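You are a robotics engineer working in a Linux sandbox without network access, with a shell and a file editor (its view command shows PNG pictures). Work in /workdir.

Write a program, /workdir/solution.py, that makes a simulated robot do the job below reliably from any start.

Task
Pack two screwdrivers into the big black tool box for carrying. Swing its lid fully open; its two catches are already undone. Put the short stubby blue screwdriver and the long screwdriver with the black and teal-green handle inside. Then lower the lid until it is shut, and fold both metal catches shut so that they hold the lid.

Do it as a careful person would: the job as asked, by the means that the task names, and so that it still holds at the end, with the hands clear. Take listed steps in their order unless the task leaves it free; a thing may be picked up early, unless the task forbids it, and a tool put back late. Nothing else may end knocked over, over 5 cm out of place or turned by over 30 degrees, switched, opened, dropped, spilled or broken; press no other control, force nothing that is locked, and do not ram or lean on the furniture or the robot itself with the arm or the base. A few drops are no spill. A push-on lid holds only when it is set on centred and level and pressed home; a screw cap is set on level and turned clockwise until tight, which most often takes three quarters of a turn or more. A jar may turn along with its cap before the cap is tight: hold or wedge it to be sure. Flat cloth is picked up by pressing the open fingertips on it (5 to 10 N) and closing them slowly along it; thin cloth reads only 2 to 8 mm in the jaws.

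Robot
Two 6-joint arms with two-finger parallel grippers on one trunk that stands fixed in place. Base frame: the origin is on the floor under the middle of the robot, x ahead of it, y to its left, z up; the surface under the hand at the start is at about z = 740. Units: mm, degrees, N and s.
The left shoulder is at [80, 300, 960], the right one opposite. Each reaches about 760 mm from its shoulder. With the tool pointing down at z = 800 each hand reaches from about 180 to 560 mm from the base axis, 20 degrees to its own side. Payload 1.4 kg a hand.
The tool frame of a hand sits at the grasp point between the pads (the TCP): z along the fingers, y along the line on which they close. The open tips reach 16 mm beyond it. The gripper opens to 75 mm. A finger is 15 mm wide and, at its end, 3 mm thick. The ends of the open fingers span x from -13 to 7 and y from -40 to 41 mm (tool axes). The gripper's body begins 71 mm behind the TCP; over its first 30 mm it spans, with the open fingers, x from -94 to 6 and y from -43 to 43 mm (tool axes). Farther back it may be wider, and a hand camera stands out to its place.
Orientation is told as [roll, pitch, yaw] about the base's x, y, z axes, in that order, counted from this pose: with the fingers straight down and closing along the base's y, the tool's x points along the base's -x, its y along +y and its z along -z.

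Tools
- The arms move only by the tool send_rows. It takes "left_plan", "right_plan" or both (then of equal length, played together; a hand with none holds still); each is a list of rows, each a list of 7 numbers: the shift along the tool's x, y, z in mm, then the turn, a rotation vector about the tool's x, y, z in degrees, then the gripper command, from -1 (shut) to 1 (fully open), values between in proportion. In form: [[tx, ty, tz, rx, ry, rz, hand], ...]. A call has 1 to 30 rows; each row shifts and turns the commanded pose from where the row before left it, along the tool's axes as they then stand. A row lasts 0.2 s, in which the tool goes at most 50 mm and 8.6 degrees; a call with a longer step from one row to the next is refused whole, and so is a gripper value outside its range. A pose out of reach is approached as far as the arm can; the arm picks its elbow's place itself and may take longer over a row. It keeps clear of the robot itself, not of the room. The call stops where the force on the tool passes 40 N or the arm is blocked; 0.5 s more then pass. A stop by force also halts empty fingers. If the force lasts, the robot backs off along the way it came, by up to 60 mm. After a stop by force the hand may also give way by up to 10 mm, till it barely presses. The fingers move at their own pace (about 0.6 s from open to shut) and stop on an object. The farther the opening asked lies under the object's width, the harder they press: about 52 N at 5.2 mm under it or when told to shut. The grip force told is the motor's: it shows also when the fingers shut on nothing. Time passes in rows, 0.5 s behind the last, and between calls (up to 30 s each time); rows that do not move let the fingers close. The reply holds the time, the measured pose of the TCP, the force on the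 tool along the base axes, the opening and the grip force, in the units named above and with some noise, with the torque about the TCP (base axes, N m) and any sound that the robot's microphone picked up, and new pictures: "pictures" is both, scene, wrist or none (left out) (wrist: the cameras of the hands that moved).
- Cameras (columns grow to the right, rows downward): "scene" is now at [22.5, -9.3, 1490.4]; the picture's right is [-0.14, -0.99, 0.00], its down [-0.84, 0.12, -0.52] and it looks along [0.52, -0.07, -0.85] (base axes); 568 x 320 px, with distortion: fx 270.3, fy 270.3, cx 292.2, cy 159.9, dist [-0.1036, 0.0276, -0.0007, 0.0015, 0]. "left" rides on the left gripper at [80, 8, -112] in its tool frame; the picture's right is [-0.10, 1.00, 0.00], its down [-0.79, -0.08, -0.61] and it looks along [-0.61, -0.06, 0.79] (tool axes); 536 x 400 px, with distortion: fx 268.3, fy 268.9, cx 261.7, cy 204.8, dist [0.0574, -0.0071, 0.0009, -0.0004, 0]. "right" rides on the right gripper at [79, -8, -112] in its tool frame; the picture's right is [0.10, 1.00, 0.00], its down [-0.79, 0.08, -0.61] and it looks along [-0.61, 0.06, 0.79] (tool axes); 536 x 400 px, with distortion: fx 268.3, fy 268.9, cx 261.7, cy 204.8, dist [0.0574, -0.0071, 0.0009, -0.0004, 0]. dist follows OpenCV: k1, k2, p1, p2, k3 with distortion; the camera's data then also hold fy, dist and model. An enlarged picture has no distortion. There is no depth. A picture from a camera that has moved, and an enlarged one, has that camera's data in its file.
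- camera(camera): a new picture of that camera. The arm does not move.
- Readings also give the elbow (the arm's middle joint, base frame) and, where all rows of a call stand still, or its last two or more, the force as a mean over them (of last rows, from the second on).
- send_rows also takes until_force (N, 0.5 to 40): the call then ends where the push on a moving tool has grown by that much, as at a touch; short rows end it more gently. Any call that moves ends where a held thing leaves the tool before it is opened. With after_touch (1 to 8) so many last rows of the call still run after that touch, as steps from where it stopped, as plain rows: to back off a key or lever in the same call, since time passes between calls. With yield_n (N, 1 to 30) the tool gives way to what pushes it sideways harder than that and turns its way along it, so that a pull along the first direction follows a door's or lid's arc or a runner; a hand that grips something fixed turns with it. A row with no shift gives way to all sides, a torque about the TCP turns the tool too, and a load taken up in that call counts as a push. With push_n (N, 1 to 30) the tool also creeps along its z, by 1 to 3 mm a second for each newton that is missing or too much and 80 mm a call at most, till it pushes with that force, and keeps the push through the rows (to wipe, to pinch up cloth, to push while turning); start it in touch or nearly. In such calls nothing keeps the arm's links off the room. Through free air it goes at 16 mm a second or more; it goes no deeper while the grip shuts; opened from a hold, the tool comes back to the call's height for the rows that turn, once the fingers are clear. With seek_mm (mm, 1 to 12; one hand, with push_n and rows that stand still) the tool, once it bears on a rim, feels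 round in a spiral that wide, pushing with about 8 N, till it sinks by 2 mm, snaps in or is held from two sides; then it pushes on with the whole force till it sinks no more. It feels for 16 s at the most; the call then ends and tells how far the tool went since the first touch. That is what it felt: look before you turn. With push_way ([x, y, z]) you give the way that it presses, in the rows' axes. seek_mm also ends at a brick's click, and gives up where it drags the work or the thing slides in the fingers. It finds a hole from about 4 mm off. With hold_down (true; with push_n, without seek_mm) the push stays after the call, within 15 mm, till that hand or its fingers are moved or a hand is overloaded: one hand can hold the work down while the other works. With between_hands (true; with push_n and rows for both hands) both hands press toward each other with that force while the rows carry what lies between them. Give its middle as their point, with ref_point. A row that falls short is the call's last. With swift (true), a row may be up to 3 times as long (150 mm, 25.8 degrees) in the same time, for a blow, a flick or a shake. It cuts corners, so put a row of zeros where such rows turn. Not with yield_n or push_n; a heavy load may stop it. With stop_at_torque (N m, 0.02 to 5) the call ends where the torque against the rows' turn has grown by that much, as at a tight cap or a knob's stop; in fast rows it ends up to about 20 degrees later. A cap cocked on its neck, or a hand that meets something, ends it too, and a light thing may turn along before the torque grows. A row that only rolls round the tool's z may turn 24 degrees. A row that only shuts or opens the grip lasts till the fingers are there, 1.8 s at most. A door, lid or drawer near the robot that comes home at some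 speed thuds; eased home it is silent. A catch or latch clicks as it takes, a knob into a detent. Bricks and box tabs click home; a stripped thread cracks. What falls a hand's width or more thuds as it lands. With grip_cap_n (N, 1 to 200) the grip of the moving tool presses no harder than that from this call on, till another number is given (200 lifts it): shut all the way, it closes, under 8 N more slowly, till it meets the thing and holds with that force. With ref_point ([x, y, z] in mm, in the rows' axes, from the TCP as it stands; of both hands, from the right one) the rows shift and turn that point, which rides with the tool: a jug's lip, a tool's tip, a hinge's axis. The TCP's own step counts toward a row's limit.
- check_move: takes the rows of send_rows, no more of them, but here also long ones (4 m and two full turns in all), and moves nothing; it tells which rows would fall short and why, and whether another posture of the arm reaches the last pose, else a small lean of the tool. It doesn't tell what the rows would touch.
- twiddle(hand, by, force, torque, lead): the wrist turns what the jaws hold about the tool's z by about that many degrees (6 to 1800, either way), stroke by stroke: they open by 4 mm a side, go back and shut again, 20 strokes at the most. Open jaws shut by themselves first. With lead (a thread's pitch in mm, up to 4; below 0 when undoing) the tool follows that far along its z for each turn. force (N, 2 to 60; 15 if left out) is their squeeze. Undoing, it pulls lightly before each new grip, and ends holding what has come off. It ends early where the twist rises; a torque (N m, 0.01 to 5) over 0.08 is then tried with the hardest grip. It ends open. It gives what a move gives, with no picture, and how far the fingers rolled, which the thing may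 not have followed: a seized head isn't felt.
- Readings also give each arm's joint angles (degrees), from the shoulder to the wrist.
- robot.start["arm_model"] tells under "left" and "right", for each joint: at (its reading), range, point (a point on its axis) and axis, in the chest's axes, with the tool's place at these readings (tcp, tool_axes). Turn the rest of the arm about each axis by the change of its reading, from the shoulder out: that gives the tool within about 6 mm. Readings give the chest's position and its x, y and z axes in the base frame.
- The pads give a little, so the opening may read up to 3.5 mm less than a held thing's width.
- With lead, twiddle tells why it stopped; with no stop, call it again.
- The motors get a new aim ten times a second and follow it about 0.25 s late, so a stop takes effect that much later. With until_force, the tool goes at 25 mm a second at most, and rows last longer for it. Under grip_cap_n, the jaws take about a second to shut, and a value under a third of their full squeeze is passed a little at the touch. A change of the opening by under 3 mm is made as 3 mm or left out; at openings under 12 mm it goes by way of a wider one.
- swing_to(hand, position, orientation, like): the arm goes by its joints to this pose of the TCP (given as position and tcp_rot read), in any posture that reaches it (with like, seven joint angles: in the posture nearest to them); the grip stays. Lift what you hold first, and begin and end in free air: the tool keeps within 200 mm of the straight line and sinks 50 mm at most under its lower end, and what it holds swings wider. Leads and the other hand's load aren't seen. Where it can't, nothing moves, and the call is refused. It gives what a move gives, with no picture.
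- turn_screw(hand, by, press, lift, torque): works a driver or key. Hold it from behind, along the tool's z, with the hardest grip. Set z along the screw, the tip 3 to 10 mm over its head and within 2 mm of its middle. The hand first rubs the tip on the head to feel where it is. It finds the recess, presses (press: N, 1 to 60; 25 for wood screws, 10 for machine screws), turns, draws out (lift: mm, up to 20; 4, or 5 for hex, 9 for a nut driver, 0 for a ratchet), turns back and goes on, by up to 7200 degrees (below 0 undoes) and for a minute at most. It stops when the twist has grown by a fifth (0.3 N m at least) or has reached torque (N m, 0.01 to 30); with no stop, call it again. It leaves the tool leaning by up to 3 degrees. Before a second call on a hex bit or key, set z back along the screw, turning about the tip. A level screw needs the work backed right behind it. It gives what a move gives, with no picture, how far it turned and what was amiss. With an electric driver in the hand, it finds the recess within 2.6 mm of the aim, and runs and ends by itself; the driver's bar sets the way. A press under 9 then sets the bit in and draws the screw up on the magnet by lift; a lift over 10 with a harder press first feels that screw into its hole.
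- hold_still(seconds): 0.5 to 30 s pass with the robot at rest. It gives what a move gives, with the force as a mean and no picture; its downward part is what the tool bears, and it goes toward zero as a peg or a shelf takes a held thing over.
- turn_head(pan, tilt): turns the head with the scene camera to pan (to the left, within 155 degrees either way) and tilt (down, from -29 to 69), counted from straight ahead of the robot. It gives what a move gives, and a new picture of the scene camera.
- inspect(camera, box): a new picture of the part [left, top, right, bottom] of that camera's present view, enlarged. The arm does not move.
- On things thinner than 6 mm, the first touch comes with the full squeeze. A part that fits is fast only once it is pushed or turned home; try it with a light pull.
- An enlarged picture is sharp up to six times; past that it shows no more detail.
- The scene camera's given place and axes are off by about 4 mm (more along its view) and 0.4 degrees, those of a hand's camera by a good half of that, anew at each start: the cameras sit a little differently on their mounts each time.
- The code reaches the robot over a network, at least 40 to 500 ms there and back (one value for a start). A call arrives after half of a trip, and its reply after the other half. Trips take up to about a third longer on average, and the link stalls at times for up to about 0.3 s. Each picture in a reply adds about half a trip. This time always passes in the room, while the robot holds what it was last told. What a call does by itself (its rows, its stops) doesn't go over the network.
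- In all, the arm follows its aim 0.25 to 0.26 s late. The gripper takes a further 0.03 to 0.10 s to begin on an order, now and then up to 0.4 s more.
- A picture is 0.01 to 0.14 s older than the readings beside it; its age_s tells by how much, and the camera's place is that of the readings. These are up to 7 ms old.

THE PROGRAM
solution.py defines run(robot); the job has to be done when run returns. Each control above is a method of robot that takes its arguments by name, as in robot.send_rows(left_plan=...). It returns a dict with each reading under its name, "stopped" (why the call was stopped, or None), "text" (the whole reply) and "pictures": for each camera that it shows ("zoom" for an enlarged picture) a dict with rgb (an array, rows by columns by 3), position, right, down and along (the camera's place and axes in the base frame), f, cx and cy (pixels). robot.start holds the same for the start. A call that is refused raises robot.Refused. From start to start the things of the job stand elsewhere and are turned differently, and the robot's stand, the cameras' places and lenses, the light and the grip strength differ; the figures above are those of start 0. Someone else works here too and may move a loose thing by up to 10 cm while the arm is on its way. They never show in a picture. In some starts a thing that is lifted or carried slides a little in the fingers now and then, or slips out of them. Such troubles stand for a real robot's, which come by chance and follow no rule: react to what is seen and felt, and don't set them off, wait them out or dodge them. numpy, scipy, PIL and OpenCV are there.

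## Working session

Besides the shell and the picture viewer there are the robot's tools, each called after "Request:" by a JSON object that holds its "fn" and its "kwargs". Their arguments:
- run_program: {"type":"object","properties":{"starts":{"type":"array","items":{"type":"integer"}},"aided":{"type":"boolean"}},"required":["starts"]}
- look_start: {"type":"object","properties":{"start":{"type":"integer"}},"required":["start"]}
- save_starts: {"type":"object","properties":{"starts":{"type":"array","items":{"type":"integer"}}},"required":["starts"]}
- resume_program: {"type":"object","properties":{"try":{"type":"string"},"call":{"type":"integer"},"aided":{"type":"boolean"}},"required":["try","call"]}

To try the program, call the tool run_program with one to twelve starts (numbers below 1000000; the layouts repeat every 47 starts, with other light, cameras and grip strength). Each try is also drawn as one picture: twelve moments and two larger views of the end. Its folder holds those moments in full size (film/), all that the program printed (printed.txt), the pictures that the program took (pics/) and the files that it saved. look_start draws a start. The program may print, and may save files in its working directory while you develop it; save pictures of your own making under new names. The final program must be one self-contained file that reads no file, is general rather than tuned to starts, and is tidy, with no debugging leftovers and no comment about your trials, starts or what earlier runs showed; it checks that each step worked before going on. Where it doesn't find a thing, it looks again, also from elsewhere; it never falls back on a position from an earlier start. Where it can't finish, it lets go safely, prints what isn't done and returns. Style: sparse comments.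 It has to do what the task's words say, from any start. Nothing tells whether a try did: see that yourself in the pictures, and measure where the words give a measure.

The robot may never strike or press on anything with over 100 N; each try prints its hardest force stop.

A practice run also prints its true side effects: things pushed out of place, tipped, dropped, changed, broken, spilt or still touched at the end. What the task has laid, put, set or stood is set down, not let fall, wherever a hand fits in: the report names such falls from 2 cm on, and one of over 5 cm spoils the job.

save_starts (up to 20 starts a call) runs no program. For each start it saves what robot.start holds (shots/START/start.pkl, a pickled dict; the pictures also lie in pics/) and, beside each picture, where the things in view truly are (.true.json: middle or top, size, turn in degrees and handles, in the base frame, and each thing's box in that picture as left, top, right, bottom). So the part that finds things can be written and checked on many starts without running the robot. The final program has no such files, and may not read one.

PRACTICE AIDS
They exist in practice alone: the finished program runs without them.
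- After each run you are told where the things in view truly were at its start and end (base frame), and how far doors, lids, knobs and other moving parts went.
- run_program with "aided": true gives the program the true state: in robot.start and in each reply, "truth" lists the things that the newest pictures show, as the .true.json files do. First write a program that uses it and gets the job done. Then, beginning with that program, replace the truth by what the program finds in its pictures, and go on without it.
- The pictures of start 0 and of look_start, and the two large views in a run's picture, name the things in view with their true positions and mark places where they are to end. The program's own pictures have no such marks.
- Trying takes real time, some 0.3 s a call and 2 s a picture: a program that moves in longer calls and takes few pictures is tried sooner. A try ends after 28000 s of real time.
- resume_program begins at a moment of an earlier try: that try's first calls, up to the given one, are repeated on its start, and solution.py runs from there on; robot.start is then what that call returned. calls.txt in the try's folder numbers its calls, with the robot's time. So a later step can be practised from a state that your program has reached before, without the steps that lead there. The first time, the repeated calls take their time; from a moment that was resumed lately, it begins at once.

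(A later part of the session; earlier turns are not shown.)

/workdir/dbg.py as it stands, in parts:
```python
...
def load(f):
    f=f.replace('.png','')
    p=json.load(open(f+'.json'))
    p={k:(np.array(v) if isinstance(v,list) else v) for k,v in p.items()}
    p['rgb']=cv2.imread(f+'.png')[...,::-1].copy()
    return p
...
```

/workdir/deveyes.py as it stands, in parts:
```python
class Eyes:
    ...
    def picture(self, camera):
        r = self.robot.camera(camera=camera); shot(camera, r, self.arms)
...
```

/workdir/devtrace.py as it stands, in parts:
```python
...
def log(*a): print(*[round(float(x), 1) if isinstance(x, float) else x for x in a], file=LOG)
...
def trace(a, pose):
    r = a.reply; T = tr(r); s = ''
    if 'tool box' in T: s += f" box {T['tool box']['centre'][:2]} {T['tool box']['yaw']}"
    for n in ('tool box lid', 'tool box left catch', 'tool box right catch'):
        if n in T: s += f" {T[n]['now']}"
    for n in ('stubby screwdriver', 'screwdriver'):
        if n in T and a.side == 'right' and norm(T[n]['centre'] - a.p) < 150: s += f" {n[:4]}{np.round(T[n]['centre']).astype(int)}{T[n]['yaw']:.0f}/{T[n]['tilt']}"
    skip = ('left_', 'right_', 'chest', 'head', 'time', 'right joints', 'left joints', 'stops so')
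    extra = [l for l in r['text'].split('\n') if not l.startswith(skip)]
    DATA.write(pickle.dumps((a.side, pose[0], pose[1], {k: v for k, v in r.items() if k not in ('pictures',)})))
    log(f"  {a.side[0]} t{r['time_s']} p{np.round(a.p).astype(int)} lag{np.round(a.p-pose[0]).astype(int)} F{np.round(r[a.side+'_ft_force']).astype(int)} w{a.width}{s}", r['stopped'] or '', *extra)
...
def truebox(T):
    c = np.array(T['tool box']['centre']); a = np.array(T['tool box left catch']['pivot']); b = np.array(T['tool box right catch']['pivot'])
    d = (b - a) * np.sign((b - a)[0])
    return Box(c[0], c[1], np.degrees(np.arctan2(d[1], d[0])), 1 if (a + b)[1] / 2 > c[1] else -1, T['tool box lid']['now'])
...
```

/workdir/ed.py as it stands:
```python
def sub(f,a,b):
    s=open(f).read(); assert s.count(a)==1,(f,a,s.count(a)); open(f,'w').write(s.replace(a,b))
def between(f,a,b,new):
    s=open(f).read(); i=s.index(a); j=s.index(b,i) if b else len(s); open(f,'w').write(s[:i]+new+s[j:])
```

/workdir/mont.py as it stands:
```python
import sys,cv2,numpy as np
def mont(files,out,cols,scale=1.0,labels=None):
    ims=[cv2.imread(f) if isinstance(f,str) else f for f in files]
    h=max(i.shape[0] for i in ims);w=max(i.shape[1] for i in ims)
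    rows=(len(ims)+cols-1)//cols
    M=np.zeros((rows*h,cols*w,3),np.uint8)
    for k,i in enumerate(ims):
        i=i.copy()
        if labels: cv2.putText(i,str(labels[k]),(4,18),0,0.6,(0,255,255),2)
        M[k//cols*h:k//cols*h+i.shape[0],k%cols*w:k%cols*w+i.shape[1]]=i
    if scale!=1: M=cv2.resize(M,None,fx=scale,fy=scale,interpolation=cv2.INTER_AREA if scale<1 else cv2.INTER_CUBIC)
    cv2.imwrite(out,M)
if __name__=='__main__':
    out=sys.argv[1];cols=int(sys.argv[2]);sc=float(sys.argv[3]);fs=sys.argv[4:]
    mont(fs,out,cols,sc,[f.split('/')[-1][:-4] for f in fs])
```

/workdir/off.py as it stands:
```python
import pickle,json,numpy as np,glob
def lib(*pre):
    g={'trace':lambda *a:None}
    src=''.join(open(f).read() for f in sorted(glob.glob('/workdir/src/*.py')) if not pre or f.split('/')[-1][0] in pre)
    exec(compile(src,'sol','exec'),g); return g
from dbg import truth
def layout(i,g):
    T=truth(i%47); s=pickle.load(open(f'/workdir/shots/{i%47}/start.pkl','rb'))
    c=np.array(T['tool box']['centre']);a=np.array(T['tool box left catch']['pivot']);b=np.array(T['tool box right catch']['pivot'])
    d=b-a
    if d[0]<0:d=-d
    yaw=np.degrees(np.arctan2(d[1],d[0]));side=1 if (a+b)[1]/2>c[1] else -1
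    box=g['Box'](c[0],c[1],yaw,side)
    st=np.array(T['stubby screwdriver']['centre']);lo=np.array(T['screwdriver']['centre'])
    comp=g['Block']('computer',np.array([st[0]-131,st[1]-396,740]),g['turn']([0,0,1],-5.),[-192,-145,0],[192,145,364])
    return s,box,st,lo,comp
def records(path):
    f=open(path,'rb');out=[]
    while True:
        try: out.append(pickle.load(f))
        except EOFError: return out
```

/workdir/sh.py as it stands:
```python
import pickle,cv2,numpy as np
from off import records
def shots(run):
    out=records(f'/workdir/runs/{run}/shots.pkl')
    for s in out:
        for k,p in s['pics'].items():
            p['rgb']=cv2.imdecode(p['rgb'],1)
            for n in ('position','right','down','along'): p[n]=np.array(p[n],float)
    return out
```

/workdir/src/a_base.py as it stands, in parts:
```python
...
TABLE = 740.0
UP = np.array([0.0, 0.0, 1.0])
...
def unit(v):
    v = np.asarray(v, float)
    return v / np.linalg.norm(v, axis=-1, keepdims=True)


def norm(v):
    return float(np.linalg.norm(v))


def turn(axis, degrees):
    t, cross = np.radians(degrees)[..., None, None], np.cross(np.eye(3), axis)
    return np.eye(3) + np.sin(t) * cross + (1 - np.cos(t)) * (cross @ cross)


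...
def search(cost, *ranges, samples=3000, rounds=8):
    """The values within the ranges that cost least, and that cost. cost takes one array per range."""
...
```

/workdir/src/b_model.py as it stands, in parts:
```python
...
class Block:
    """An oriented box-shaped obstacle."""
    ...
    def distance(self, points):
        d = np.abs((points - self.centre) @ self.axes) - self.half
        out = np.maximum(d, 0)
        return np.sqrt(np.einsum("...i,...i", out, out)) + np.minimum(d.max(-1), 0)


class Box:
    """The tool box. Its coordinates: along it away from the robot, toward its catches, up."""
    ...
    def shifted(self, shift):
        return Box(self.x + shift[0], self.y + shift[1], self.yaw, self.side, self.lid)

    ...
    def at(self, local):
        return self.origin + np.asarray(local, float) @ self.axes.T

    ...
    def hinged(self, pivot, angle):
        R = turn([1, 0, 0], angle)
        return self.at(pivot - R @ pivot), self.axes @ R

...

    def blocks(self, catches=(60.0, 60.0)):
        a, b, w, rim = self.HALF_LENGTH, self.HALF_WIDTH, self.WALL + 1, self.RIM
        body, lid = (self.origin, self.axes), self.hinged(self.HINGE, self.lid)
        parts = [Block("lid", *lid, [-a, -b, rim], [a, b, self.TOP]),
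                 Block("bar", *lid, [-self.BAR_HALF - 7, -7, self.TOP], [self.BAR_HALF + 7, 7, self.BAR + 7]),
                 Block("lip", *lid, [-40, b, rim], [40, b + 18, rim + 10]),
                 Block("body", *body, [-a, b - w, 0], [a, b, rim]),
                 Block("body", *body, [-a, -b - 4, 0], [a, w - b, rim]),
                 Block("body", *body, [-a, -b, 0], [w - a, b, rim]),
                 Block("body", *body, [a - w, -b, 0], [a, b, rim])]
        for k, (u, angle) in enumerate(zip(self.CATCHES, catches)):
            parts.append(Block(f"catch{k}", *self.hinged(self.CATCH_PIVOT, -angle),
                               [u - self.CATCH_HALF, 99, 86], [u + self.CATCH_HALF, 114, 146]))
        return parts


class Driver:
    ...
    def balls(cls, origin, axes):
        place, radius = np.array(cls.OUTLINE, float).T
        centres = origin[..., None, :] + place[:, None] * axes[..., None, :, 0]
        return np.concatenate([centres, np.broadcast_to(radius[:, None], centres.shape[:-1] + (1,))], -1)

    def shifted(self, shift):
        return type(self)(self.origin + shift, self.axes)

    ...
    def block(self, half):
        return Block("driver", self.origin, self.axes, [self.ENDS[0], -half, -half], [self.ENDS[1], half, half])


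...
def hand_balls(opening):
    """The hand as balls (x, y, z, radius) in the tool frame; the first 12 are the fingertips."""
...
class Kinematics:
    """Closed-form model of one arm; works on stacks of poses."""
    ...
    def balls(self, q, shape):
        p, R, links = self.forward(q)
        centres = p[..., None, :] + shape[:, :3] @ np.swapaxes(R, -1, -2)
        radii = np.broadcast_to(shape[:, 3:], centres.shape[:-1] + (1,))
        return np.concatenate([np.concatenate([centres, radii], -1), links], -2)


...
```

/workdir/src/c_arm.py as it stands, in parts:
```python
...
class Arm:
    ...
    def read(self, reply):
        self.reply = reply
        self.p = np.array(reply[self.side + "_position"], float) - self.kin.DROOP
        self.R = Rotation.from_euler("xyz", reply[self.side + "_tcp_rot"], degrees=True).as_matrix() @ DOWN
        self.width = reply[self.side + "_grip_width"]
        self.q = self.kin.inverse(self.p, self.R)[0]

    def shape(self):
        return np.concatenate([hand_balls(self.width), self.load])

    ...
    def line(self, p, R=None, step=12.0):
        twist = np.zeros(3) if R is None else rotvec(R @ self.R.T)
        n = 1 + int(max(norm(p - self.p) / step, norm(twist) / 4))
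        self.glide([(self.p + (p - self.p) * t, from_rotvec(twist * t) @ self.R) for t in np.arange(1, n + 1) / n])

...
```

View /workdir/v/a.png

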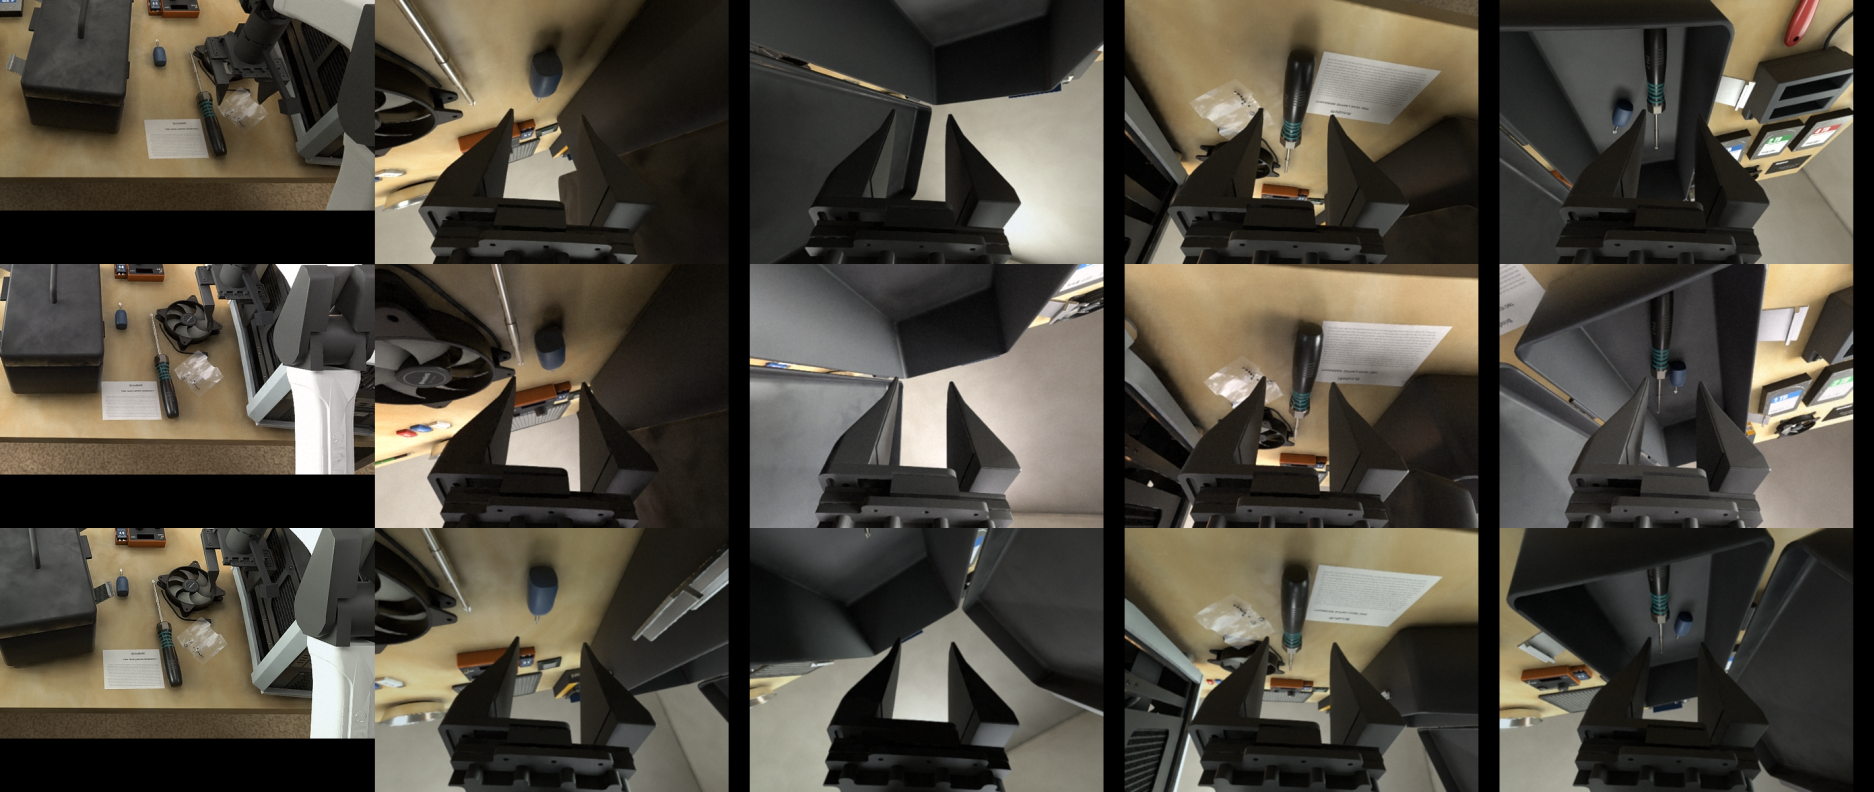

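```bash
cd /workdir; cat > src/e1_view.py <<'EOF'


# ---------------------------------------------------------------- seeing

class View:
    """A picture with its camera. The balls in front (x, y, z, radius) mark what the robot hides in it."""

    def __init__(self, picture, in_front=()):
        self.rgb = picture["rgb"].astype(np.float32)
        self.position = np.array(picture["position"], float)
        self.axes = np.array([picture[name] for name in ("right", "down", "along")], float).T
        self.focal = np.array([picture["f"], picture.get("fy", picture["f"])])
        self.centre = np.array([picture["cx"], picture["cy"]])
        self.dist = np.zeros(5) if picture.get("dist") is None else np.array(picture["dist"], float)
        self.open = np.ones(self.rgb.shape[:2], np.float32)
        for ball in in_front:
            depth = (ball[:3] - self.position) @ self.axes[:, 2]
            if depth > ball[3]:
                radius = int(self.focal[0] * ball[3] * norm(ball[:3] - self.position) / depth ** 2)
                cv2.circle(self.open, tuple(map(int, self.project(ball[:3]))), radius, 0, -1)

    def project(self, points):
        d = (points - self.position) @ self.axes
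        xy = d[..., :2] / np.maximum(d[..., 2:], 1)
        if self.dist.any():
            (k1, k2, *p, _), r2 = self.dist, np.minimum((xy ** 2).sum(-1, keepdims=True), 6)
            xy = xy * (1 + k1 * r2 + k2 * r2 ** 2 + 2 * xy @ np.c_[p[::-1]]) + r2 * p[::-1]
        return self.centre + self.focal * xy

    def on_plane(self, pixel, height):
        xy = cv2.undistortPoints(np.reshape((pixel - self.centre) / self.focal, (1, 1, 2)), np.eye(3), self.dist)
        ray = self.axes @ np.r_[xy.ravel(), 1]
        return self.position + ray * (height - self.position[2]) / min(ray[2], -0.05)

    def sample(self, layer, points):
        """The layer's values where the points appear; 0 outside the picture."""
        pixels = self.project(points).astype(np.float32).reshape(-1, points.shape[-2], 2)
        return cv2.remap(layer, pixels, None, cv2.INTER_LINEAR).reshape(points.shape[:-1] + layer.shape[2:])

    def smooth(self, width, near):
        """The colours, blurred over so many millimetres at the distance of a point."""
        return cv2.GaussianBlur(self.rgb, (0, 0), max(0.6, width * self.focal[0] / norm(near - self.position)))


def glow(rgb):
    """Brightness on a logarithmic scale, counting the warm colour of wood as brighter than grey."""
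    return np.log(np.maximum(2 * rgb[..., 0] - rgb[..., 2], rgb[..., 1]) + 12)


def cuboid_edges(low, high, upright, top):
    """Samples along a cuboid's rounded edges: (centre of the rounding, the two faces' normals, its radius)."""
    rows, ends = [], np.array([low, high], float)
    for a, b, c in (0, 1, 2), (1, 2, 0), (2, 0, 1):
        for i, j in np.ndindex(2, 2):
            normals = np.eye(3)[[b, c]] * [[2 * i - 1], [2 * j - 1]]
            radius = upright if a == 2 else top if normals[:, 2].sum() > 0 else 1.0
            for place in np.linspace(low[a] + 12, high[a] - 12, 2 + int((high[a] - low[a]) / (14, 14, 10)[a])):
                point = np.zeros(3)
                point[[a, b, c]] = place, ends[i, b], ends[j, c]
                rows.append(np.r_[point - radius * normals.sum(0), normals.ravel(), radius])
    return np.array(rows)


BODY_EDGES = cuboid_edges([-Box.HALF_LENGTH, -Box.HALF_WIDTH, 0], [Box.HALF_LENGTH, Box.HALF_WIDTH, Box.RIM], 14, 1)
LID_EDGES = cuboid_edges([-Box.HALF_LENGTH, -Box.HALF_WIDTH, Box.RIM], [Box.HALF_LENGTH, Box.HALF_WIDTH, Box.TOP], 14, 8)


def silhouette(view, box):
    """Points of the box's outline in this view with their outward normals, and which belong to the lid."""
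    found, parts = [], [(BODY_EDGES, box.origin, box.axes), (LID_EDGES, *box.hinged(box.HINGE, box.lid))]
    for k, (edges, origin, axes) in enumerate(parts):
        points, one, other = origin + edges[:, :3] @ axes.T, edges[:, 3:6] @ axes.T, edges[:, 6:9] @ axes.T
        ray = points - view.position
        a, b = (one * ray).sum(1, keepdims=True), (other * ray).sum(1, keepdims=True)
        normals = unit(np.abs(b) * one + np.abs(a) * other)
        points = points + edges[:, 9:] * normals
        beside = points + 6 * normals + np.linspace(-450, 450, 91)[:, None, None] * unit(ray)
        covered = np.min([block.distance(beside) for block in box.solids()], (0, 1)) < 0
        found.append(np.c_[points, normals, np.full(len(points), k)][((a * b)[:, 0] < 0) & ~covered])
    found = np.concatenate(found)
    return found[:, :3], found[:, 3:6], found[:, 6] > 0


def fit_box(view, box, shift, yaw, lid, width, samples=600):
    """Moves the box within these bounds so that its outline, seen this blurred, parts dark from bright."""
    points, normals, on_lid = silhouette(view, box)
    pairs = box.local(points + np.multiply.outer([-width, width], normals)) - box.HINGE
    layer = np.dstack([glow(view.smooth(width / 2, box.origin)), view.open])

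    def cost(x, y, turned, swung):
        local = np.where(on_lid[:, None], pairs @ turn([-1, 0, 0], swung)[:, None], pairs) + box.HINGE
        places = local @ (box.axes.T @ turn(UP, -turned))[:, None] + (box.origin + np.c_[x, y, 0 * x])[:, None, None]
        (inner, outer), seen = np.moveaxis(view.sample(layer, places), (3, 1), (0, 1))
        return -(np.tanh(outer - inner) * (seen.min(0) > 0.99)).mean(1)

    (x, y, turned, swung), least = search(cost, (-shift, shift), (-shift, shift), (-yaw, yaw),
                                          (max(-lid, -box.lid), min(lid, box.OPEN - box.lid)), samples=samples, rounds=6)
    return Box(box.x + x, box.y + y, box.yaw + turned, box.side, box.lid + swung), -least
EOF
python - <<'EOF'
from ed import *
sub('src/b_model.py','''    def blocks(self, catches=(60.0, 60.0)):
        a, b, w, rim = self.HALF_LENGTH, self.HALF_WIDTH, self.WALL + 1, self.RIM
        body, lid = (self.origin, self.axes), self.hinged(self.HINGE, self.lid)
        parts = [Block("lid", *lid, [-a, -b, rim], [a, b, self.TOP]),
''','''    def solids(self):
        a, b = self.HALF_LENGTH, self.HALF_WIDTH
        return [Block("lid", *self.hinged(self.HINGE, self.lid), [-a, -b, self.RIM], [a, b, self.TOP]),
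                Block("body", self.origin, self.axes, [-a, -b, 0], [a, b, self.RIM])]

    def blocks(self, catches=(60.0, 60.0)):
        a, b, w, rim = self.HALF_LENGTH, self.HALF_WIDTH, self.WALL + 1, self.RIM
        body, lid = (self.origin, self.axes), self.hinged(self.HINGE, self.lid)
        parts = [self.solids()[0],
''')
EOF
cat > p1.py <<'EOF'
from off import *
from dbg import load, draw
from mont import mont
import time,sys,cv2
g=lib('a','b','c','d','e'); globals().update(g)
np.set_printoptions(precision=1,suppress=True,linewidth=200)
def show(v,box,sc=2):
    im=cv2.resize(v.rgb[...,::-1].astype(np.uint8),None,fx=sc,fy=sc,interpolation=cv2.INTER_CUBIC)
    im[cv2.resize(v.open,None,fx=sc,fy=sc)<0.5]//=2
    P,N,L=silhouette(v,box)
    for uv in v.project(P): cv2.circle(im,tuple(np.round(((uv+0.5)*sc-0.5)*16).astype(int)),16,(0,255,0),-1,cv2.LINE_AA,4)
    return im
if __name__=='__main__':
  ims=[];E=[]
  for i in range(47):
    s,tb,st,lo,comp=layout(i,g)
    v=View(s['pictures']['scene']); t=time.time()
    b,s0=fit_box(v,Box(600,50,0,tb.side),250,30,0,18,15000)
    b,s1=fit_box(v,b,30,6,0,8)
    b,s2=fit_box(v,b,10,2,0,3.5)
    e=np.array([b.x-tb.x,b.y-tb.y,b.yaw-tb.yaw]);E.append(e)
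    print(i,e,round(s0,2),round(s1,2),round(s2,2),round(time.time()-t,1))
    if i<4: ims.append(show(v,b))
  print(np.mean(E,0),np.std(E,0))
  mont(ims,'v/a.png',2)
EOF
OMP_NUM_THREADS=1 python p1.py
```

```text
0 [ 0.1 -2.   0.3] 0.63 0.53 0.4 1.5
1 [-3.2 -4.8 -0.8] 0.61 0.52 0.4 1.1
2 [10.5  0.4 -0.4] 0.57 0.53 0.41 1.0
3 [-4.8 -3.5  0.4] 0.63 0.55 0.41 1.0
4 [ 9.3 -0.1  0.2] 0.67 0.59 0.48 1.2
5 [ 1.5 -3.8 -0.1] 0.68 0.6 0.48 1.0
6 [ 1.3 -0.9 -0.4] 0.63 0.54 0.43 1.0
7 [ 4.1  1.6 -0.1] 0.7 0.62 0.49 1.0
8 [ 5.2 -4.1 -0.3] 0.61 0.49 0.36 1.1
9 [-0.3 -5.8  0.3] 0.67 0.54 0.34 1.1
10 [-0.5 -5.4  0.3] 0.68 0.59 0.43 1.0
11 [ 8.2  3.1 -0.3] 0.69 0.63 0.52 1.0
12 [14.9 -0.6  0.1] 0.6 0.5 0.34 1.0
13 [ 8.5 -5.1 -0.1] 0.65 0.6 0.48 1.0
14 [ 9.6  1.2 -0.1] 0.65 0.53 0.39 1.0
15 [ 2.9 -1.4 -0.4] 0.65 0.57 0.47 1.0
16 [3.1 3.6 0. ] 0.69 0.64 0.53 1.0
17 [ 8.8  5.7 -0.1] 0.68 0.55 0.49 1.0
18 [ 6.  -2.2  0. ] 0.63 0.52 0.38 1.3
19 [13.3 -1.1 -0.2] 0.66 0.59 0.48 1.0
20 [ 8.   0.1 -0.3] 0.6 0.49 0.4 1.0
21 [ 6.   7.8 -0.4] 0.62 0.53 0.4 1.0
22 [4.5 3.2 0. ] 0.6 0.48 0.36 1.3
23 [13.5  3.1  0.9] 0.61 0.51 0.39 1.0
24 [ 2.5  1.7 -0.2] 0.69 0.58 0.39 1.4
25 [11.7 -4.2 -0.6] 0.65 0.55 0.43 1.0
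26 [ 0.9 -5.4 -0.2] 0.61 0.51 0.38 1.3
27 [ 9.6  1.2 -0.5] 0.69 0.58 0.48 0.9
28 [3.6 4.8 0. ] 0.61 0.49 0.4 1.2
29 [ 2.4 -2.7 -0.2] 0.65 0.53 0.38 1.0
30 [10.1  3.3  0.4] 0.69 0.55 0.39 0.9
31 [ 7.8  0.7 -0.1] 0.66 0.52 0.38 1.0
32 [ 6.3 -6.   0. ] 0.63 0.57 0.41 1.2
33 [9.7 3.2 0.2] 0.61 0.46 0.34 1.0
34 [ 6.1 -3.3 -0.5] 0.62 0.54 0.44 1.3
35 [ 1.9 -2.  -0.3] 0.68 0.58 0.48 1.0
36 [ 0.5  2.  -0. ] 0.6 0.52 0.38 1.0
37 [  3.5 -10.1  -0.1] 0.58 0.51 0.37 0.9
38 [12.5  5.6  0.1] 0.61 0.5 0.37 1.2
39 [ 4.4  3.6 -0.1] 0.57 0.48 0.37 1.0
40 [12.3  0.5  0. ] 0.65 0.56 0.38 1.0
41 [-7.   4.6 -0.3] 0.63 0.54 0.38 1.1
42 [ 7.4 -2.9  0.1] 0.65 0.54 0.4 1.0
43 [-0.5  2.7  0.5] 0.66 0.52 0.35 1.0
44 [13.4  7.1 -0.1] 0.61 0.47 0.33 1.0
45 [ 1.5 -2.3 -0.2] 0.63 0.55 0.43 0.9
46 [-1.1  6.  -0.7] 0.67 0.58 0.41 1.3
[ 5.3 -0.1 -0.1] [5.1 4.  0.3]
```

```bash
cd /workdir; cat > p2.py <<'EOF'
from p1 import *
from sh import shots
exec('def truebox'+open('devtrace.py').read().split('def truebox')[1])
def robot_balls(run,s):
    st=pickle.load(open(f"shots/{int(run.split('start')[1])%47}/start.pkl",'rb'))
    return np.concatenate([Kinematics(st,side).balls(q,hand_balls(w)) for side,q,w in zip(('left','right'),s['q'],s['width'])])+[0,0,0,12]
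if __name__=='__main__':
  ims=[];rng=np.random.default_rng(0)
  for run in sys.argv[1:]:
    E=[]
    for k,s in enumerate(shots(run)):
        if s['what']!='box': continue
        v=View(s['pics']['zoom'],robot_balls(run,s)); tb=truebox(s['truth'])
        b=tb.shifted(rng.normal(size=2)*8)
        b,s1=fit_box(v,b,30,6,15,8)
        b,s2=fit_box(v,b,10,2,4,3)
        b,s3=fit_box(v,b,4,1,2,2)
        e=np.array([b.x-tb.x,b.y-tb.y,b.yaw-tb.yaw,b.lid-tb.lid,tb.lid,100*s2]);E.append(e)
        if k in (3,4,12,13): ims.append(show(v,b,1.5))
    E=np.array(E)
    for m in (E[:,4]<50,E[:,4]>50): print(run,m.sum(),E[m].mean(0),E[m].std(0))
  mont(ims[:6],'v/a.png',2)
EOF
OMP_NUM_THREADS=1 python p2.py 024_start{17,27,45,39,3,10}
```

```text
024_start17 7 [ 6.4  5.4 -0.2  1.3  0.  44.5] [0.5 0.3 0.1 0.1 0.  6.2]
024_start17 11 [  4.4   3.7  -0.5   0.  105.   51.8] [ 1.8  0.1  0.2  0.   0.  12.3]
024_start27 8 [12.2 -0.2 -0.8  2.3  0.  44.3] [0.7 0.8 0.2 1.1 0.  4.6]
024_start27 11 [  7.1  -2.5  -0.5   0.  105.   51.1] [ 2.2  0.2  0.2  0.   0.1 10.7]
024_start45 12 [ 0.1 -5.4 -1.3  3.8  0.  37.4] [1.5 1.2 0.4 3.3 0.  4. ]
024_start45 11 [ -4.9  -0.1   0.   -0.6 105.   48.3] [1.3 0.2 0.1 0.4 0.  8.2]
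024_start39 7 [ 0.2  1.6 -0.1  5.   0.  35.9] [0.8 0.7 0.3 2.4 0.  3. ]
024_start39 15 [ -0.6   2.8   0.3  -0.  105.   42.3] [1.2 0.6 0.1 0.  0.  5.7]
024_start3 2 [-4.3 -5.6  0.3  0.   0.  34.2] [0.1 0.2 0.1 0.  0.  7.3]
024_start3 21 [ -8.4  -9.2  -0.   -0.2 105.   54.5] [2.6 0.4 0.2 0.2 0.  9.5]
024_start10 18 [-3.  -2.7  0.7  2.8  0.  35.2] [3.5 2.7 0.6 3.5 0.  4.5]
024_start10 8 [ -7.   -7.7   0.   -0.5 105.   54.3] [4.5 1.2 0.3 0.1 0.  1.8]
```

View /workdir/v/a.png

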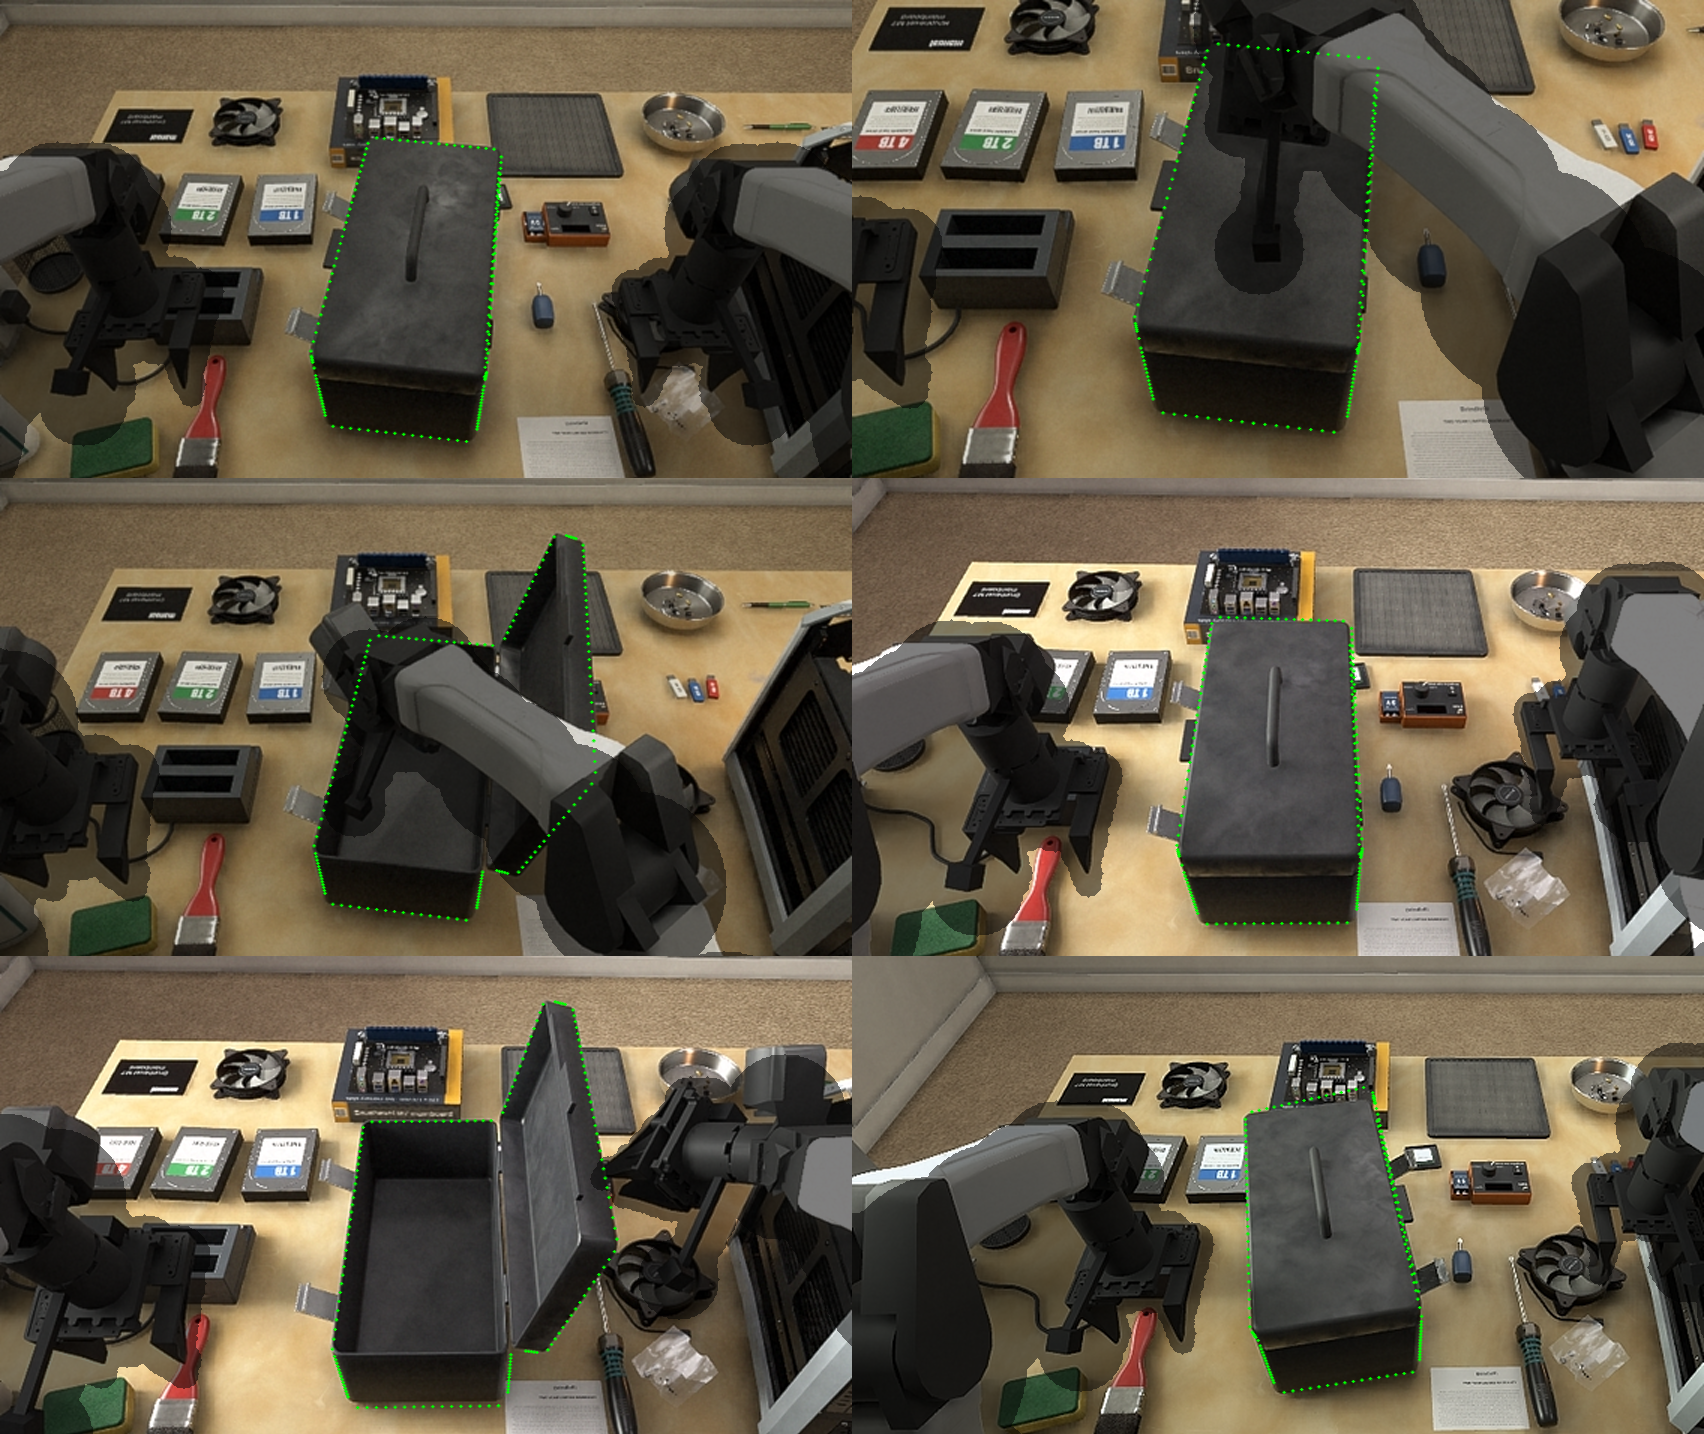

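```bash
cd /workdir; cat >> src/e1_view.py <<'EOF'


def fittings_seen(view, box):
    """How clearly the outlines of the open catches and of the lid's lip show on this side of the box."""
    rim = [((s * 20, 104, h), (s, 0, 0)) for s in (-1, 1) for h in range(115, 146, 5)]
    rim += [((u, 104, 146), (0, 0, 1)) for u in range(-15, 16, 5)]
    lip = [((u, 117, 130), (0, 1, 0)) for u in range(-35, 36, 5)]
    parts = [(rim, box.at([u, 0, 0]) - box.origin, box.hinged(box.CATCH_PIVOT, -box.CATCH_OPEN)) for u in box.CATCHES]
    colours, score = np.log(view.smooth(1.2, box.origin) + 12), 0.0
    for edge, shift, (origin, axes) in parts + [(lip, 0, (box.origin, box.axes))]:
        points, normals = np.moveaxis(np.array(edge, float), 1, 0)
        pairs = origin + shift + (points + np.multiply.outer([-4.5, 4.5], normals)) @ axes.T
        sight = pairs[0] + np.linspace(0, 0.25, 40)[:, None, None] * (view.position - pairs[0])
        seen = np.min([block.distance(sight) for block in box.solids()], (0, 1)) > 0
        inner, outer = view.sample(colours, pairs)
        score += (np.tanh(np.linalg.norm(outer - inner, axis=1) / 0.4) - 0.4)[seen].sum() / len(points)
    return score
EOF
cat > p3.py <<'EOF'
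from p2 import *
R=[]
for i in range(47):
    s,tb,st,lo,comp=layout(i,g)
    v=View(s['pictures']['scene'])
    b,s1=fit_box(v,tb,30,6,0,8)
    b,s2=fit_box(v,b,10,2,0,3.5)
    R.append((i,tb.side,fittings_seen(v,b),fittings_seen(v,Box(b.x,b.y,b.yaw,-b.side))))
for run in '024_start17 024_start27 024_start45 024_start39 024_start3 024_start10 023_start2 023_start11'.split():
    s=[s for s in shots(run) if s['what']=='box'][0]
    v=View(s['pics']['zoom']); tb=truebox(s['truth'])
    b,s1=fit_box(v,tb,30,6,0,8)
    b,s2=fit_box(v,b,10,2,0,3)
    R.append((100+int(run.split('start')[1]),tb.side,fittings_seen(v,b),fittings_seen(v,Box(b.x,b.y,b.yaw,-b.side))))
print(' | '.join(f'{r[0]} {r[1]} {r[2]:.2f} {r[3]:.2f}' for r in sorted(R,key=lambda r:r[2]-r[3])))
EOF
OMP_NUM_THREADS=1 python p3.py
```

```text
102 -1 0.00 0.10 | 2 -1 0.25 0.26 | 32 1 0.27 0.27 | 39 -1 0.21 0.19 | 139 -1 0.42 0.35 | 44 -1 0.41 0.01 | 103 1 0.54 0.09 | 1 -1 0.30 -0.25 | 117 1 0.15 -0.44 | 46 1 0.34 -0.26 | 35 1 0.30 -0.30 | 4 1 0.31 -0.34 | 37 -1 0.61 -0.06 | 13 1 0.49 -0.19 | 9 1 0.17 -0.54 | 24 1 0.21 -0.52 | 17 1 0.29 -0.44 | 29 -1 0.71 -0.02 | 7 1 0.49 -0.26 | 127 1 0.60 -0.15 | 3 1 0.64 -0.14 | 42 1 0.34 -0.44 | 23 -1 0.00 -0.79 | 36 -1 0.59 -0.20 | 40 -1 0.52 -0.28 | 110 1 0.47 -0.34 | 10 1 0.39 -0.43 | 15 1 0.56 -0.27 | 43 1 0.66 -0.18 | 33 -1 0.64 -0.21 | 27 1 0.58 -0.28 | 111 1 0.21 -0.67 | 31 1 0.56 -0.33 | 11 1 0.20 -0.70 | 22 -1 1.08 0.16 | 16 1 0.35 -0.58 | 38 -1 0.32 -0.65 | 5 1 0.72 -0.31 | 28 -1 0.59 -0.43 | 34 -1 1.16 0.09 | 0 -1 0.84 -0.32 | 30 1 0.56 -0.61 | 19 1 0.31 -0.86 | 21 -1 0.57 -0.64 | 20 -1 0.78 -0.50 | 8 -1 1.02 -0.30 | 6 -1 1.17 -0.16 | 25 -1 1.15 -0.20 | 45 -1 0.92 -0.44 | 145 -1 1.19 -0.35 | 14 -1 0.89 -0.66 | 12 -1 0.89 -0.70 | 18 -1 1.00 -0.62 | 26 -1 0.97 -0.69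 | 41 -1 0.97 -0.76
```

```bash
cd /workdir; cat > p4.py <<'EOF'
from p2 import *
ims=[]
def marks(v,box,im,sc,col):
    rim = [((s * 20, 104, h), (s, 0, 0)) for s in (-1, 1) for h in range(115, 146, 5)]
    rim += [((u, 104, 146), (0, 0, 1)) for u in range(-15, 16, 5)]
    lip = [((u, 117, 130), (0, 1, 0)) for u in range(-35, 36, 5)]
    parts = [(rim, box.at([u, 0, 0]) - box.origin, box.hinged(box.CATCH_PIVOT, -box.CATCH_OPEN)) for u in box.CATCHES]
    for edge, shift, (origin, axes) in parts + [(lip, 0, (box.origin, box.axes))]:
        points, normals = np.moveaxis(np.array(edge, float), 1, 0)
        for uv in v.project(origin+shift+points@axes.T): cv2.circle(im,tuple(np.round(((uv+0.5)*sc-0.5)*16).astype(int)),16,col,-1,cv2.LINE_AA,4)
for run in '023_start2 024_start39 024_start3 024_start17'.split():
    s=[s for s in shots(run) if s['what']=='box'][0]
    v=View(s['pics']['zoom']); tb=truebox(s['truth'])
    b,s1=fit_box(v,tb,30,6,0,8)
    b,s2=fit_box(v,b,10,2,0,3)
    im=show(v,b,3); marks(v,b,im,3,(0,0,255)); marks(v,Box(b.x,b.y,b.yaw,-b.side),im,3,(255,0,0))
    u,w=(v.project(b.at([0,0,130]))*3).astype(int); ims.append(im[max(0,w-280):w+280,u-330:u+330])
mont(ims,'v/a.png',2)
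EOF
OMP_NUM_THREADS=1 python p4.py
```

```text
(no output)
```

View /workdir/v/a.png

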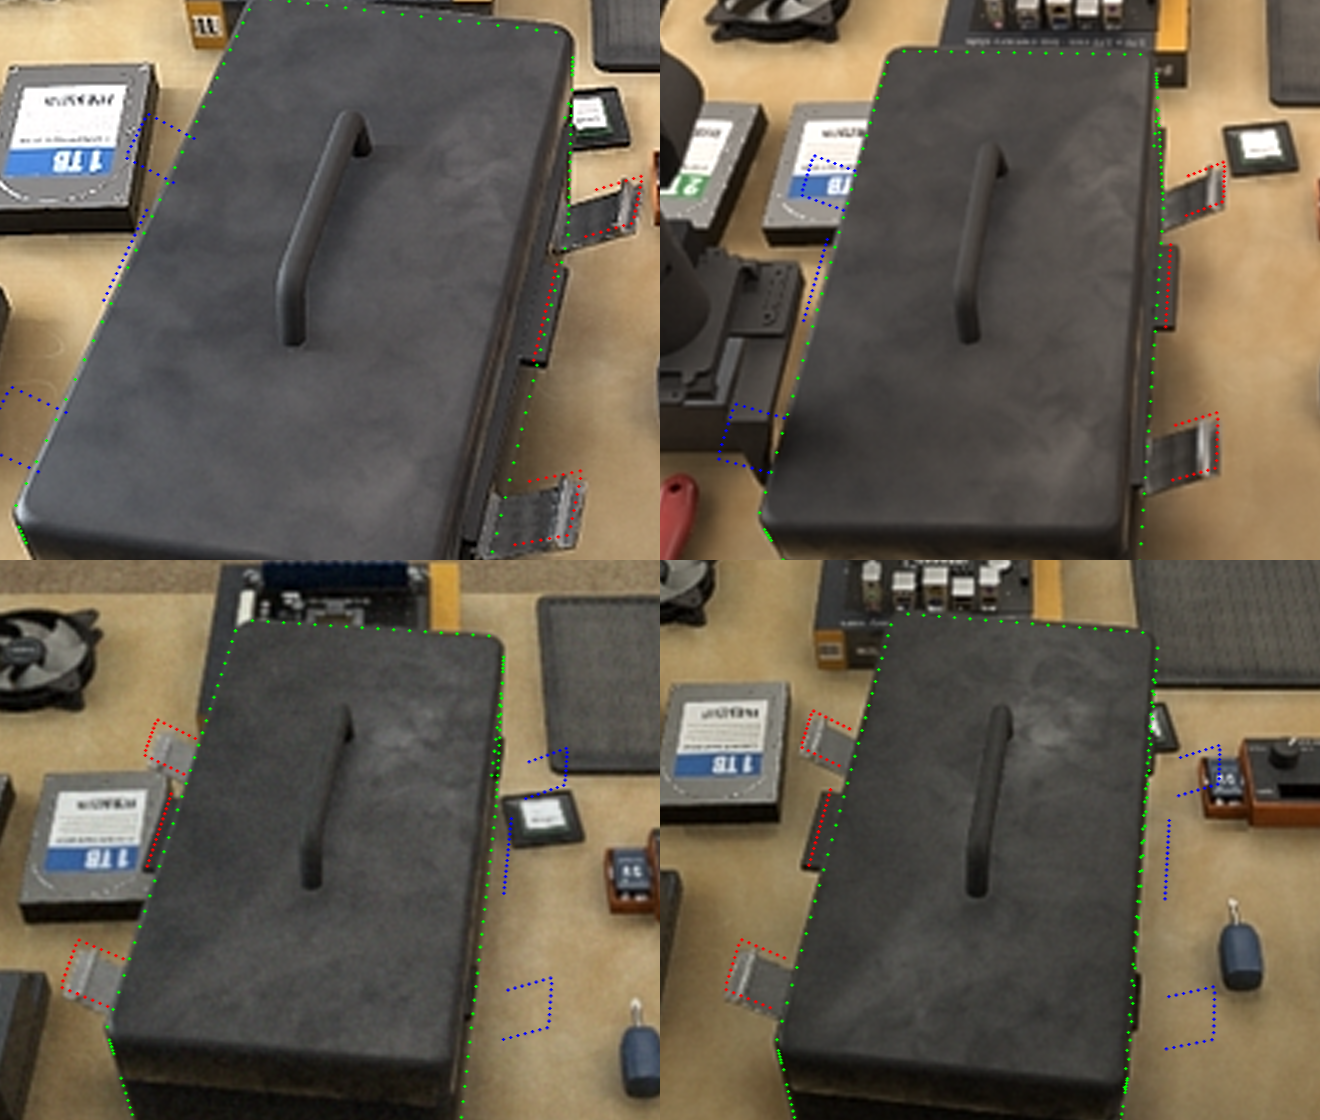

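```bash
cd /workdir; cat > p5.py <<'EOF'
from p2 import *
def edges(low, high, upright, top, bottom):
    rows, ends = [], np.array([low, high], float)
    for a, b, c in (0, 1, 2), (1, 2, 0), (2, 0, 1):
        for i, j in np.ndindex(2, 2):
            normals = np.eye(3)[[b, c]] * [[2 * i - 1], [2 * j - 1]]
            radius = upright if a == 2 else top if normals[:, 2].sum() > 0 else bottom
            for place in np.linspace(low[a] + 12, high[a] - 12, 2 + int((high[a] - low[a]) / (14, 14, 10)[a])):
                point = np.zeros(3)
                point[[a, b, c]] = place, ends[i, b], ends[j, c]
                rows.append(np.r_[point - radius * normals.sum(0), normals.ravel(), radius])
    return np.array(rows)
D=[]
for run in '024_start17 024_start27 024_start45 024_start39 024_start3 024_start10 023_start2 023_start11'.split():
    S=[s for s in shots(run) if s['what']=='box']
    for s in [S[0]]+[s for s in S if s['truth']['tool box lid']['now']>100][:1]:
        D.append((View(s['pics']['zoom'],robot_balls(run,s)),truebox(s['truth'])))
def ev(name,body,lid):
    g['BODY_EDGES']=body; g['LID_EDGES']=lid; E=[]
    for v,tb in D:
        b,s1=fit_box(v,tb,20,3,0,6,300); b,s2=fit_box(v,b,6,1,0,2,300)
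        E.append([b.x-tb.x,b.y-tb.y,b.yaw-tb.yaw,100*s2,tb.lid])
    E=np.array(E); print(name,E[E[:,4]<50].mean(0)[:4],E[E[:,4]>50].mean(0)[:4],flush=True)
for bot,up,top,inset in [(1,14,8,0),(8,14,8,0),(14,14,8,0),(20,14,8,0),(8,14,8,3),(8,14,4,0),(8,14,12,0),(8,8,8,0),(14,14,12,0)]:
    ev((bot,up,top,inset),edges([-200+inset,-100+inset,0],[200-inset,100-inset,123],up,1,bot),edges([-200,-100,123],[200,100,160],up,top,1))
EOF
OMP_NUM_THREADS=1 python p5.py
```

```text
(1, 14, 8, 0) [ 3.3 -0.4 -0.2 36.3] [-2.7 -2.4 -0.1 47.7]
(8, 14, 8, 0) [ 1.6 -0.6 -0.1 35.6] [-3.  -2.4 -0.1 48.4]
(14, 14, 8, 0) [ 1.  -0.8 -0.1 34.1] [-3.5 -2.4 -0.1 48.7]
(20, 14, 8, 0) [ 1.4 -0.8 -0.1 33.7] [-3.9 -2.3 -0.1 49. ]
(8, 14, 8, 3) [-1.7 -0.9  0.1 31.5] [-2.5 -1.3 -0.2 49. ]
(8, 14, 4, 0) [ 1.2 -0.9 -0.2 35.2] [-2.4 -2.1 -0.2 48.2]
(8, 14, 12, 0) [ 2.  -0.1 -0.  35.1] [-3.  -2.7 -0.1 47. ]
(8, 8, 8, 0) [ 3.9 -1.  -0.  33.1] [-3.  -2.6 -0.  45.9]
(14, 14, 12, 0) [ 1.1 -0.5 -0.1 33.8] [-3.4 -2.7 -0.1 47.8]
```

```bash
cd /workdir; python - <<'EOF'
from ed import *
sub('src/e1_view.py','''def cuboid_edges(low, high, upright, top):''','''def cuboid_edges(low, high, upright, top, bottom):''')
sub('src/e1_view.py','''> 0 else 1.0''','''> 0 else bottom''')
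between('src/e1_view.py','BODY_EDGES =','def silhouette','''BODY_EDGES = cuboid_edges([-200, -100, 0], [200, 100, Box.RIM], 14, 1, 10)
LID_EDGES = cuboid_edges([-200, -100, Box.RIM], [200, 100, Box.TOP], 14, 8, 1)


''')
sub('src/e1_view.py','''        return -(np.tanh(outer - inner) * (seen.min(0) > 0.99)).mean(1)''','''        step = np.tanh(outer - inner) * (seen.min(0) > 0.99)
        return -np.maximum(step, NEG * step).mean(1)''')
EOF
grep -n "def silhouette" -B6 src/e1_view.py
cat > p5.py <<'EOF'
from p2 import *
D=[];W=[]
for run in '024_start17 024_start27 024_start45 024_start39 024_start3 024_start10 023_start2 023_start11'.split():
    S=[s for s in shots(run) if s['what']=='box']
    for s in [S[0]]+[s for s in S if s['truth']['tool box lid']['now']>100][:1]:
        D.append((View(s['pics']['zoom'],robot_balls(run,s)),truebox(s['truth'])))
for i in range(47):
    s,tb,st,lo,comp=layout(i,g); W.append((View(s['pictures']['scene']),tb))
def ev(name,D,w):
    E=[]
    for v,tb in D:
        b,s1=fit_box(v,tb,20,3,0,6,300); b,s2=fit_box(v,b,6,1,0,w,300)
        E.append([b.x-tb.x,b.y-tb.y,b.yaw-tb.yaw,100*s2,tb.lid])
    E=np.array(E); print(name,E[E[:,4]<50].mean(0)[:4],E[E[:,4]<50].std(0)[:4],E[E[:,4]>50].mean(0)[:4] if D is not W else '',flush=True)
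for neg in (1,0,-0.7):
    g['NEG']=neg
    ev(neg,D,2); ev(neg,W,3.5)
EOF
OMP_NUM_THREADS=1 python p5.py
```

```text
62-
63-
64-BODY_EDGES = cuboid_edges([-200, -100, 0], [200, 100, Box.RIM], 14, 1, 10)
65-LID_EDGES = cuboid_edges([-200, -100, Box.RIM], [200, 100, Box.TOP], 14, 8, 1)
66-
67-
68:def silhouette(view, box):
1 [ 1.1 -0.7 -0.1 35.2] [5.6 4.  0.5 5.9] [-3.1 -2.4 -0.1 48.6]
1 [ 3.2 -0.2 -0.1 40.8] [5.1 4.  0.3 5. ] 
0 [ 1.6 -0.2 -0.1 36.6] [5.2 3.7 0.3 5.4] [-3.1 -2.4 -0.1 49.1]
0 [ 3.7 -0.  -0.1 41.9] [5.1 4.  0.3 5. ] 
-0.7 [ 1.9 -0.1 -0.1 38. ] [5.  3.7 0.3 5.1] [-2.2 -2.2 -0.1 49.5]
-0.7 [ 4.   0.  -0.1 42.8] [5.  4.  0.3 4.9] 
```

```bash
cd /workdir; python - <<'EOF'
from ed import *
sub('src/e1_view.py','''        step = np.tanh(outer - inner) * (seen.min(0) > 0.99)
        return -np.maximum(step, NEG * step).mean(1)''','''        return -(np.tanh(outer - inner) * (seen.min(0) > 0.99)).mean(1)''')
EOF
cat > p6.py <<'EOF'
from p2 import *
ims=[]
X,Y=np.mgrid[850:200:-3,100:-620:-3]; G=np.dstack([X,Y,0*X+TABLE])
for i in (0,1,10,17,24,31,36,39):
    s,tb,st,lo,comp=layout(i,g)
    arms=[Arm(type('R',(),{'start':s}),side) for side in ('left','right')]
    balls=np.concatenate([a.kin.balls(a.q,a.shape()) for a in arms])+[0,0,0,8]
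    for cam in ('scene','right'):
        v=View(s['pictures'][cam],balls if cam=='scene' else ())
        im=v.sample(v.rgb*(0.5+0.5*v.open[...,None]),G)[...,::-1].astype(np.uint8).copy()
        c=[comp.centre+comp.axes@[a,145,0] for a in (-192,192)]
        cv2.line(im,*[(int((100-p[1])/3),int((850-p[0])/3)) for p in c],(0,255,0),1)
        ims.append(im)
mont(ims,'v/a.png',4,2)
EOF
OMP_NUM_THREADS=1 python p6.py
```

```text
(no output)
```

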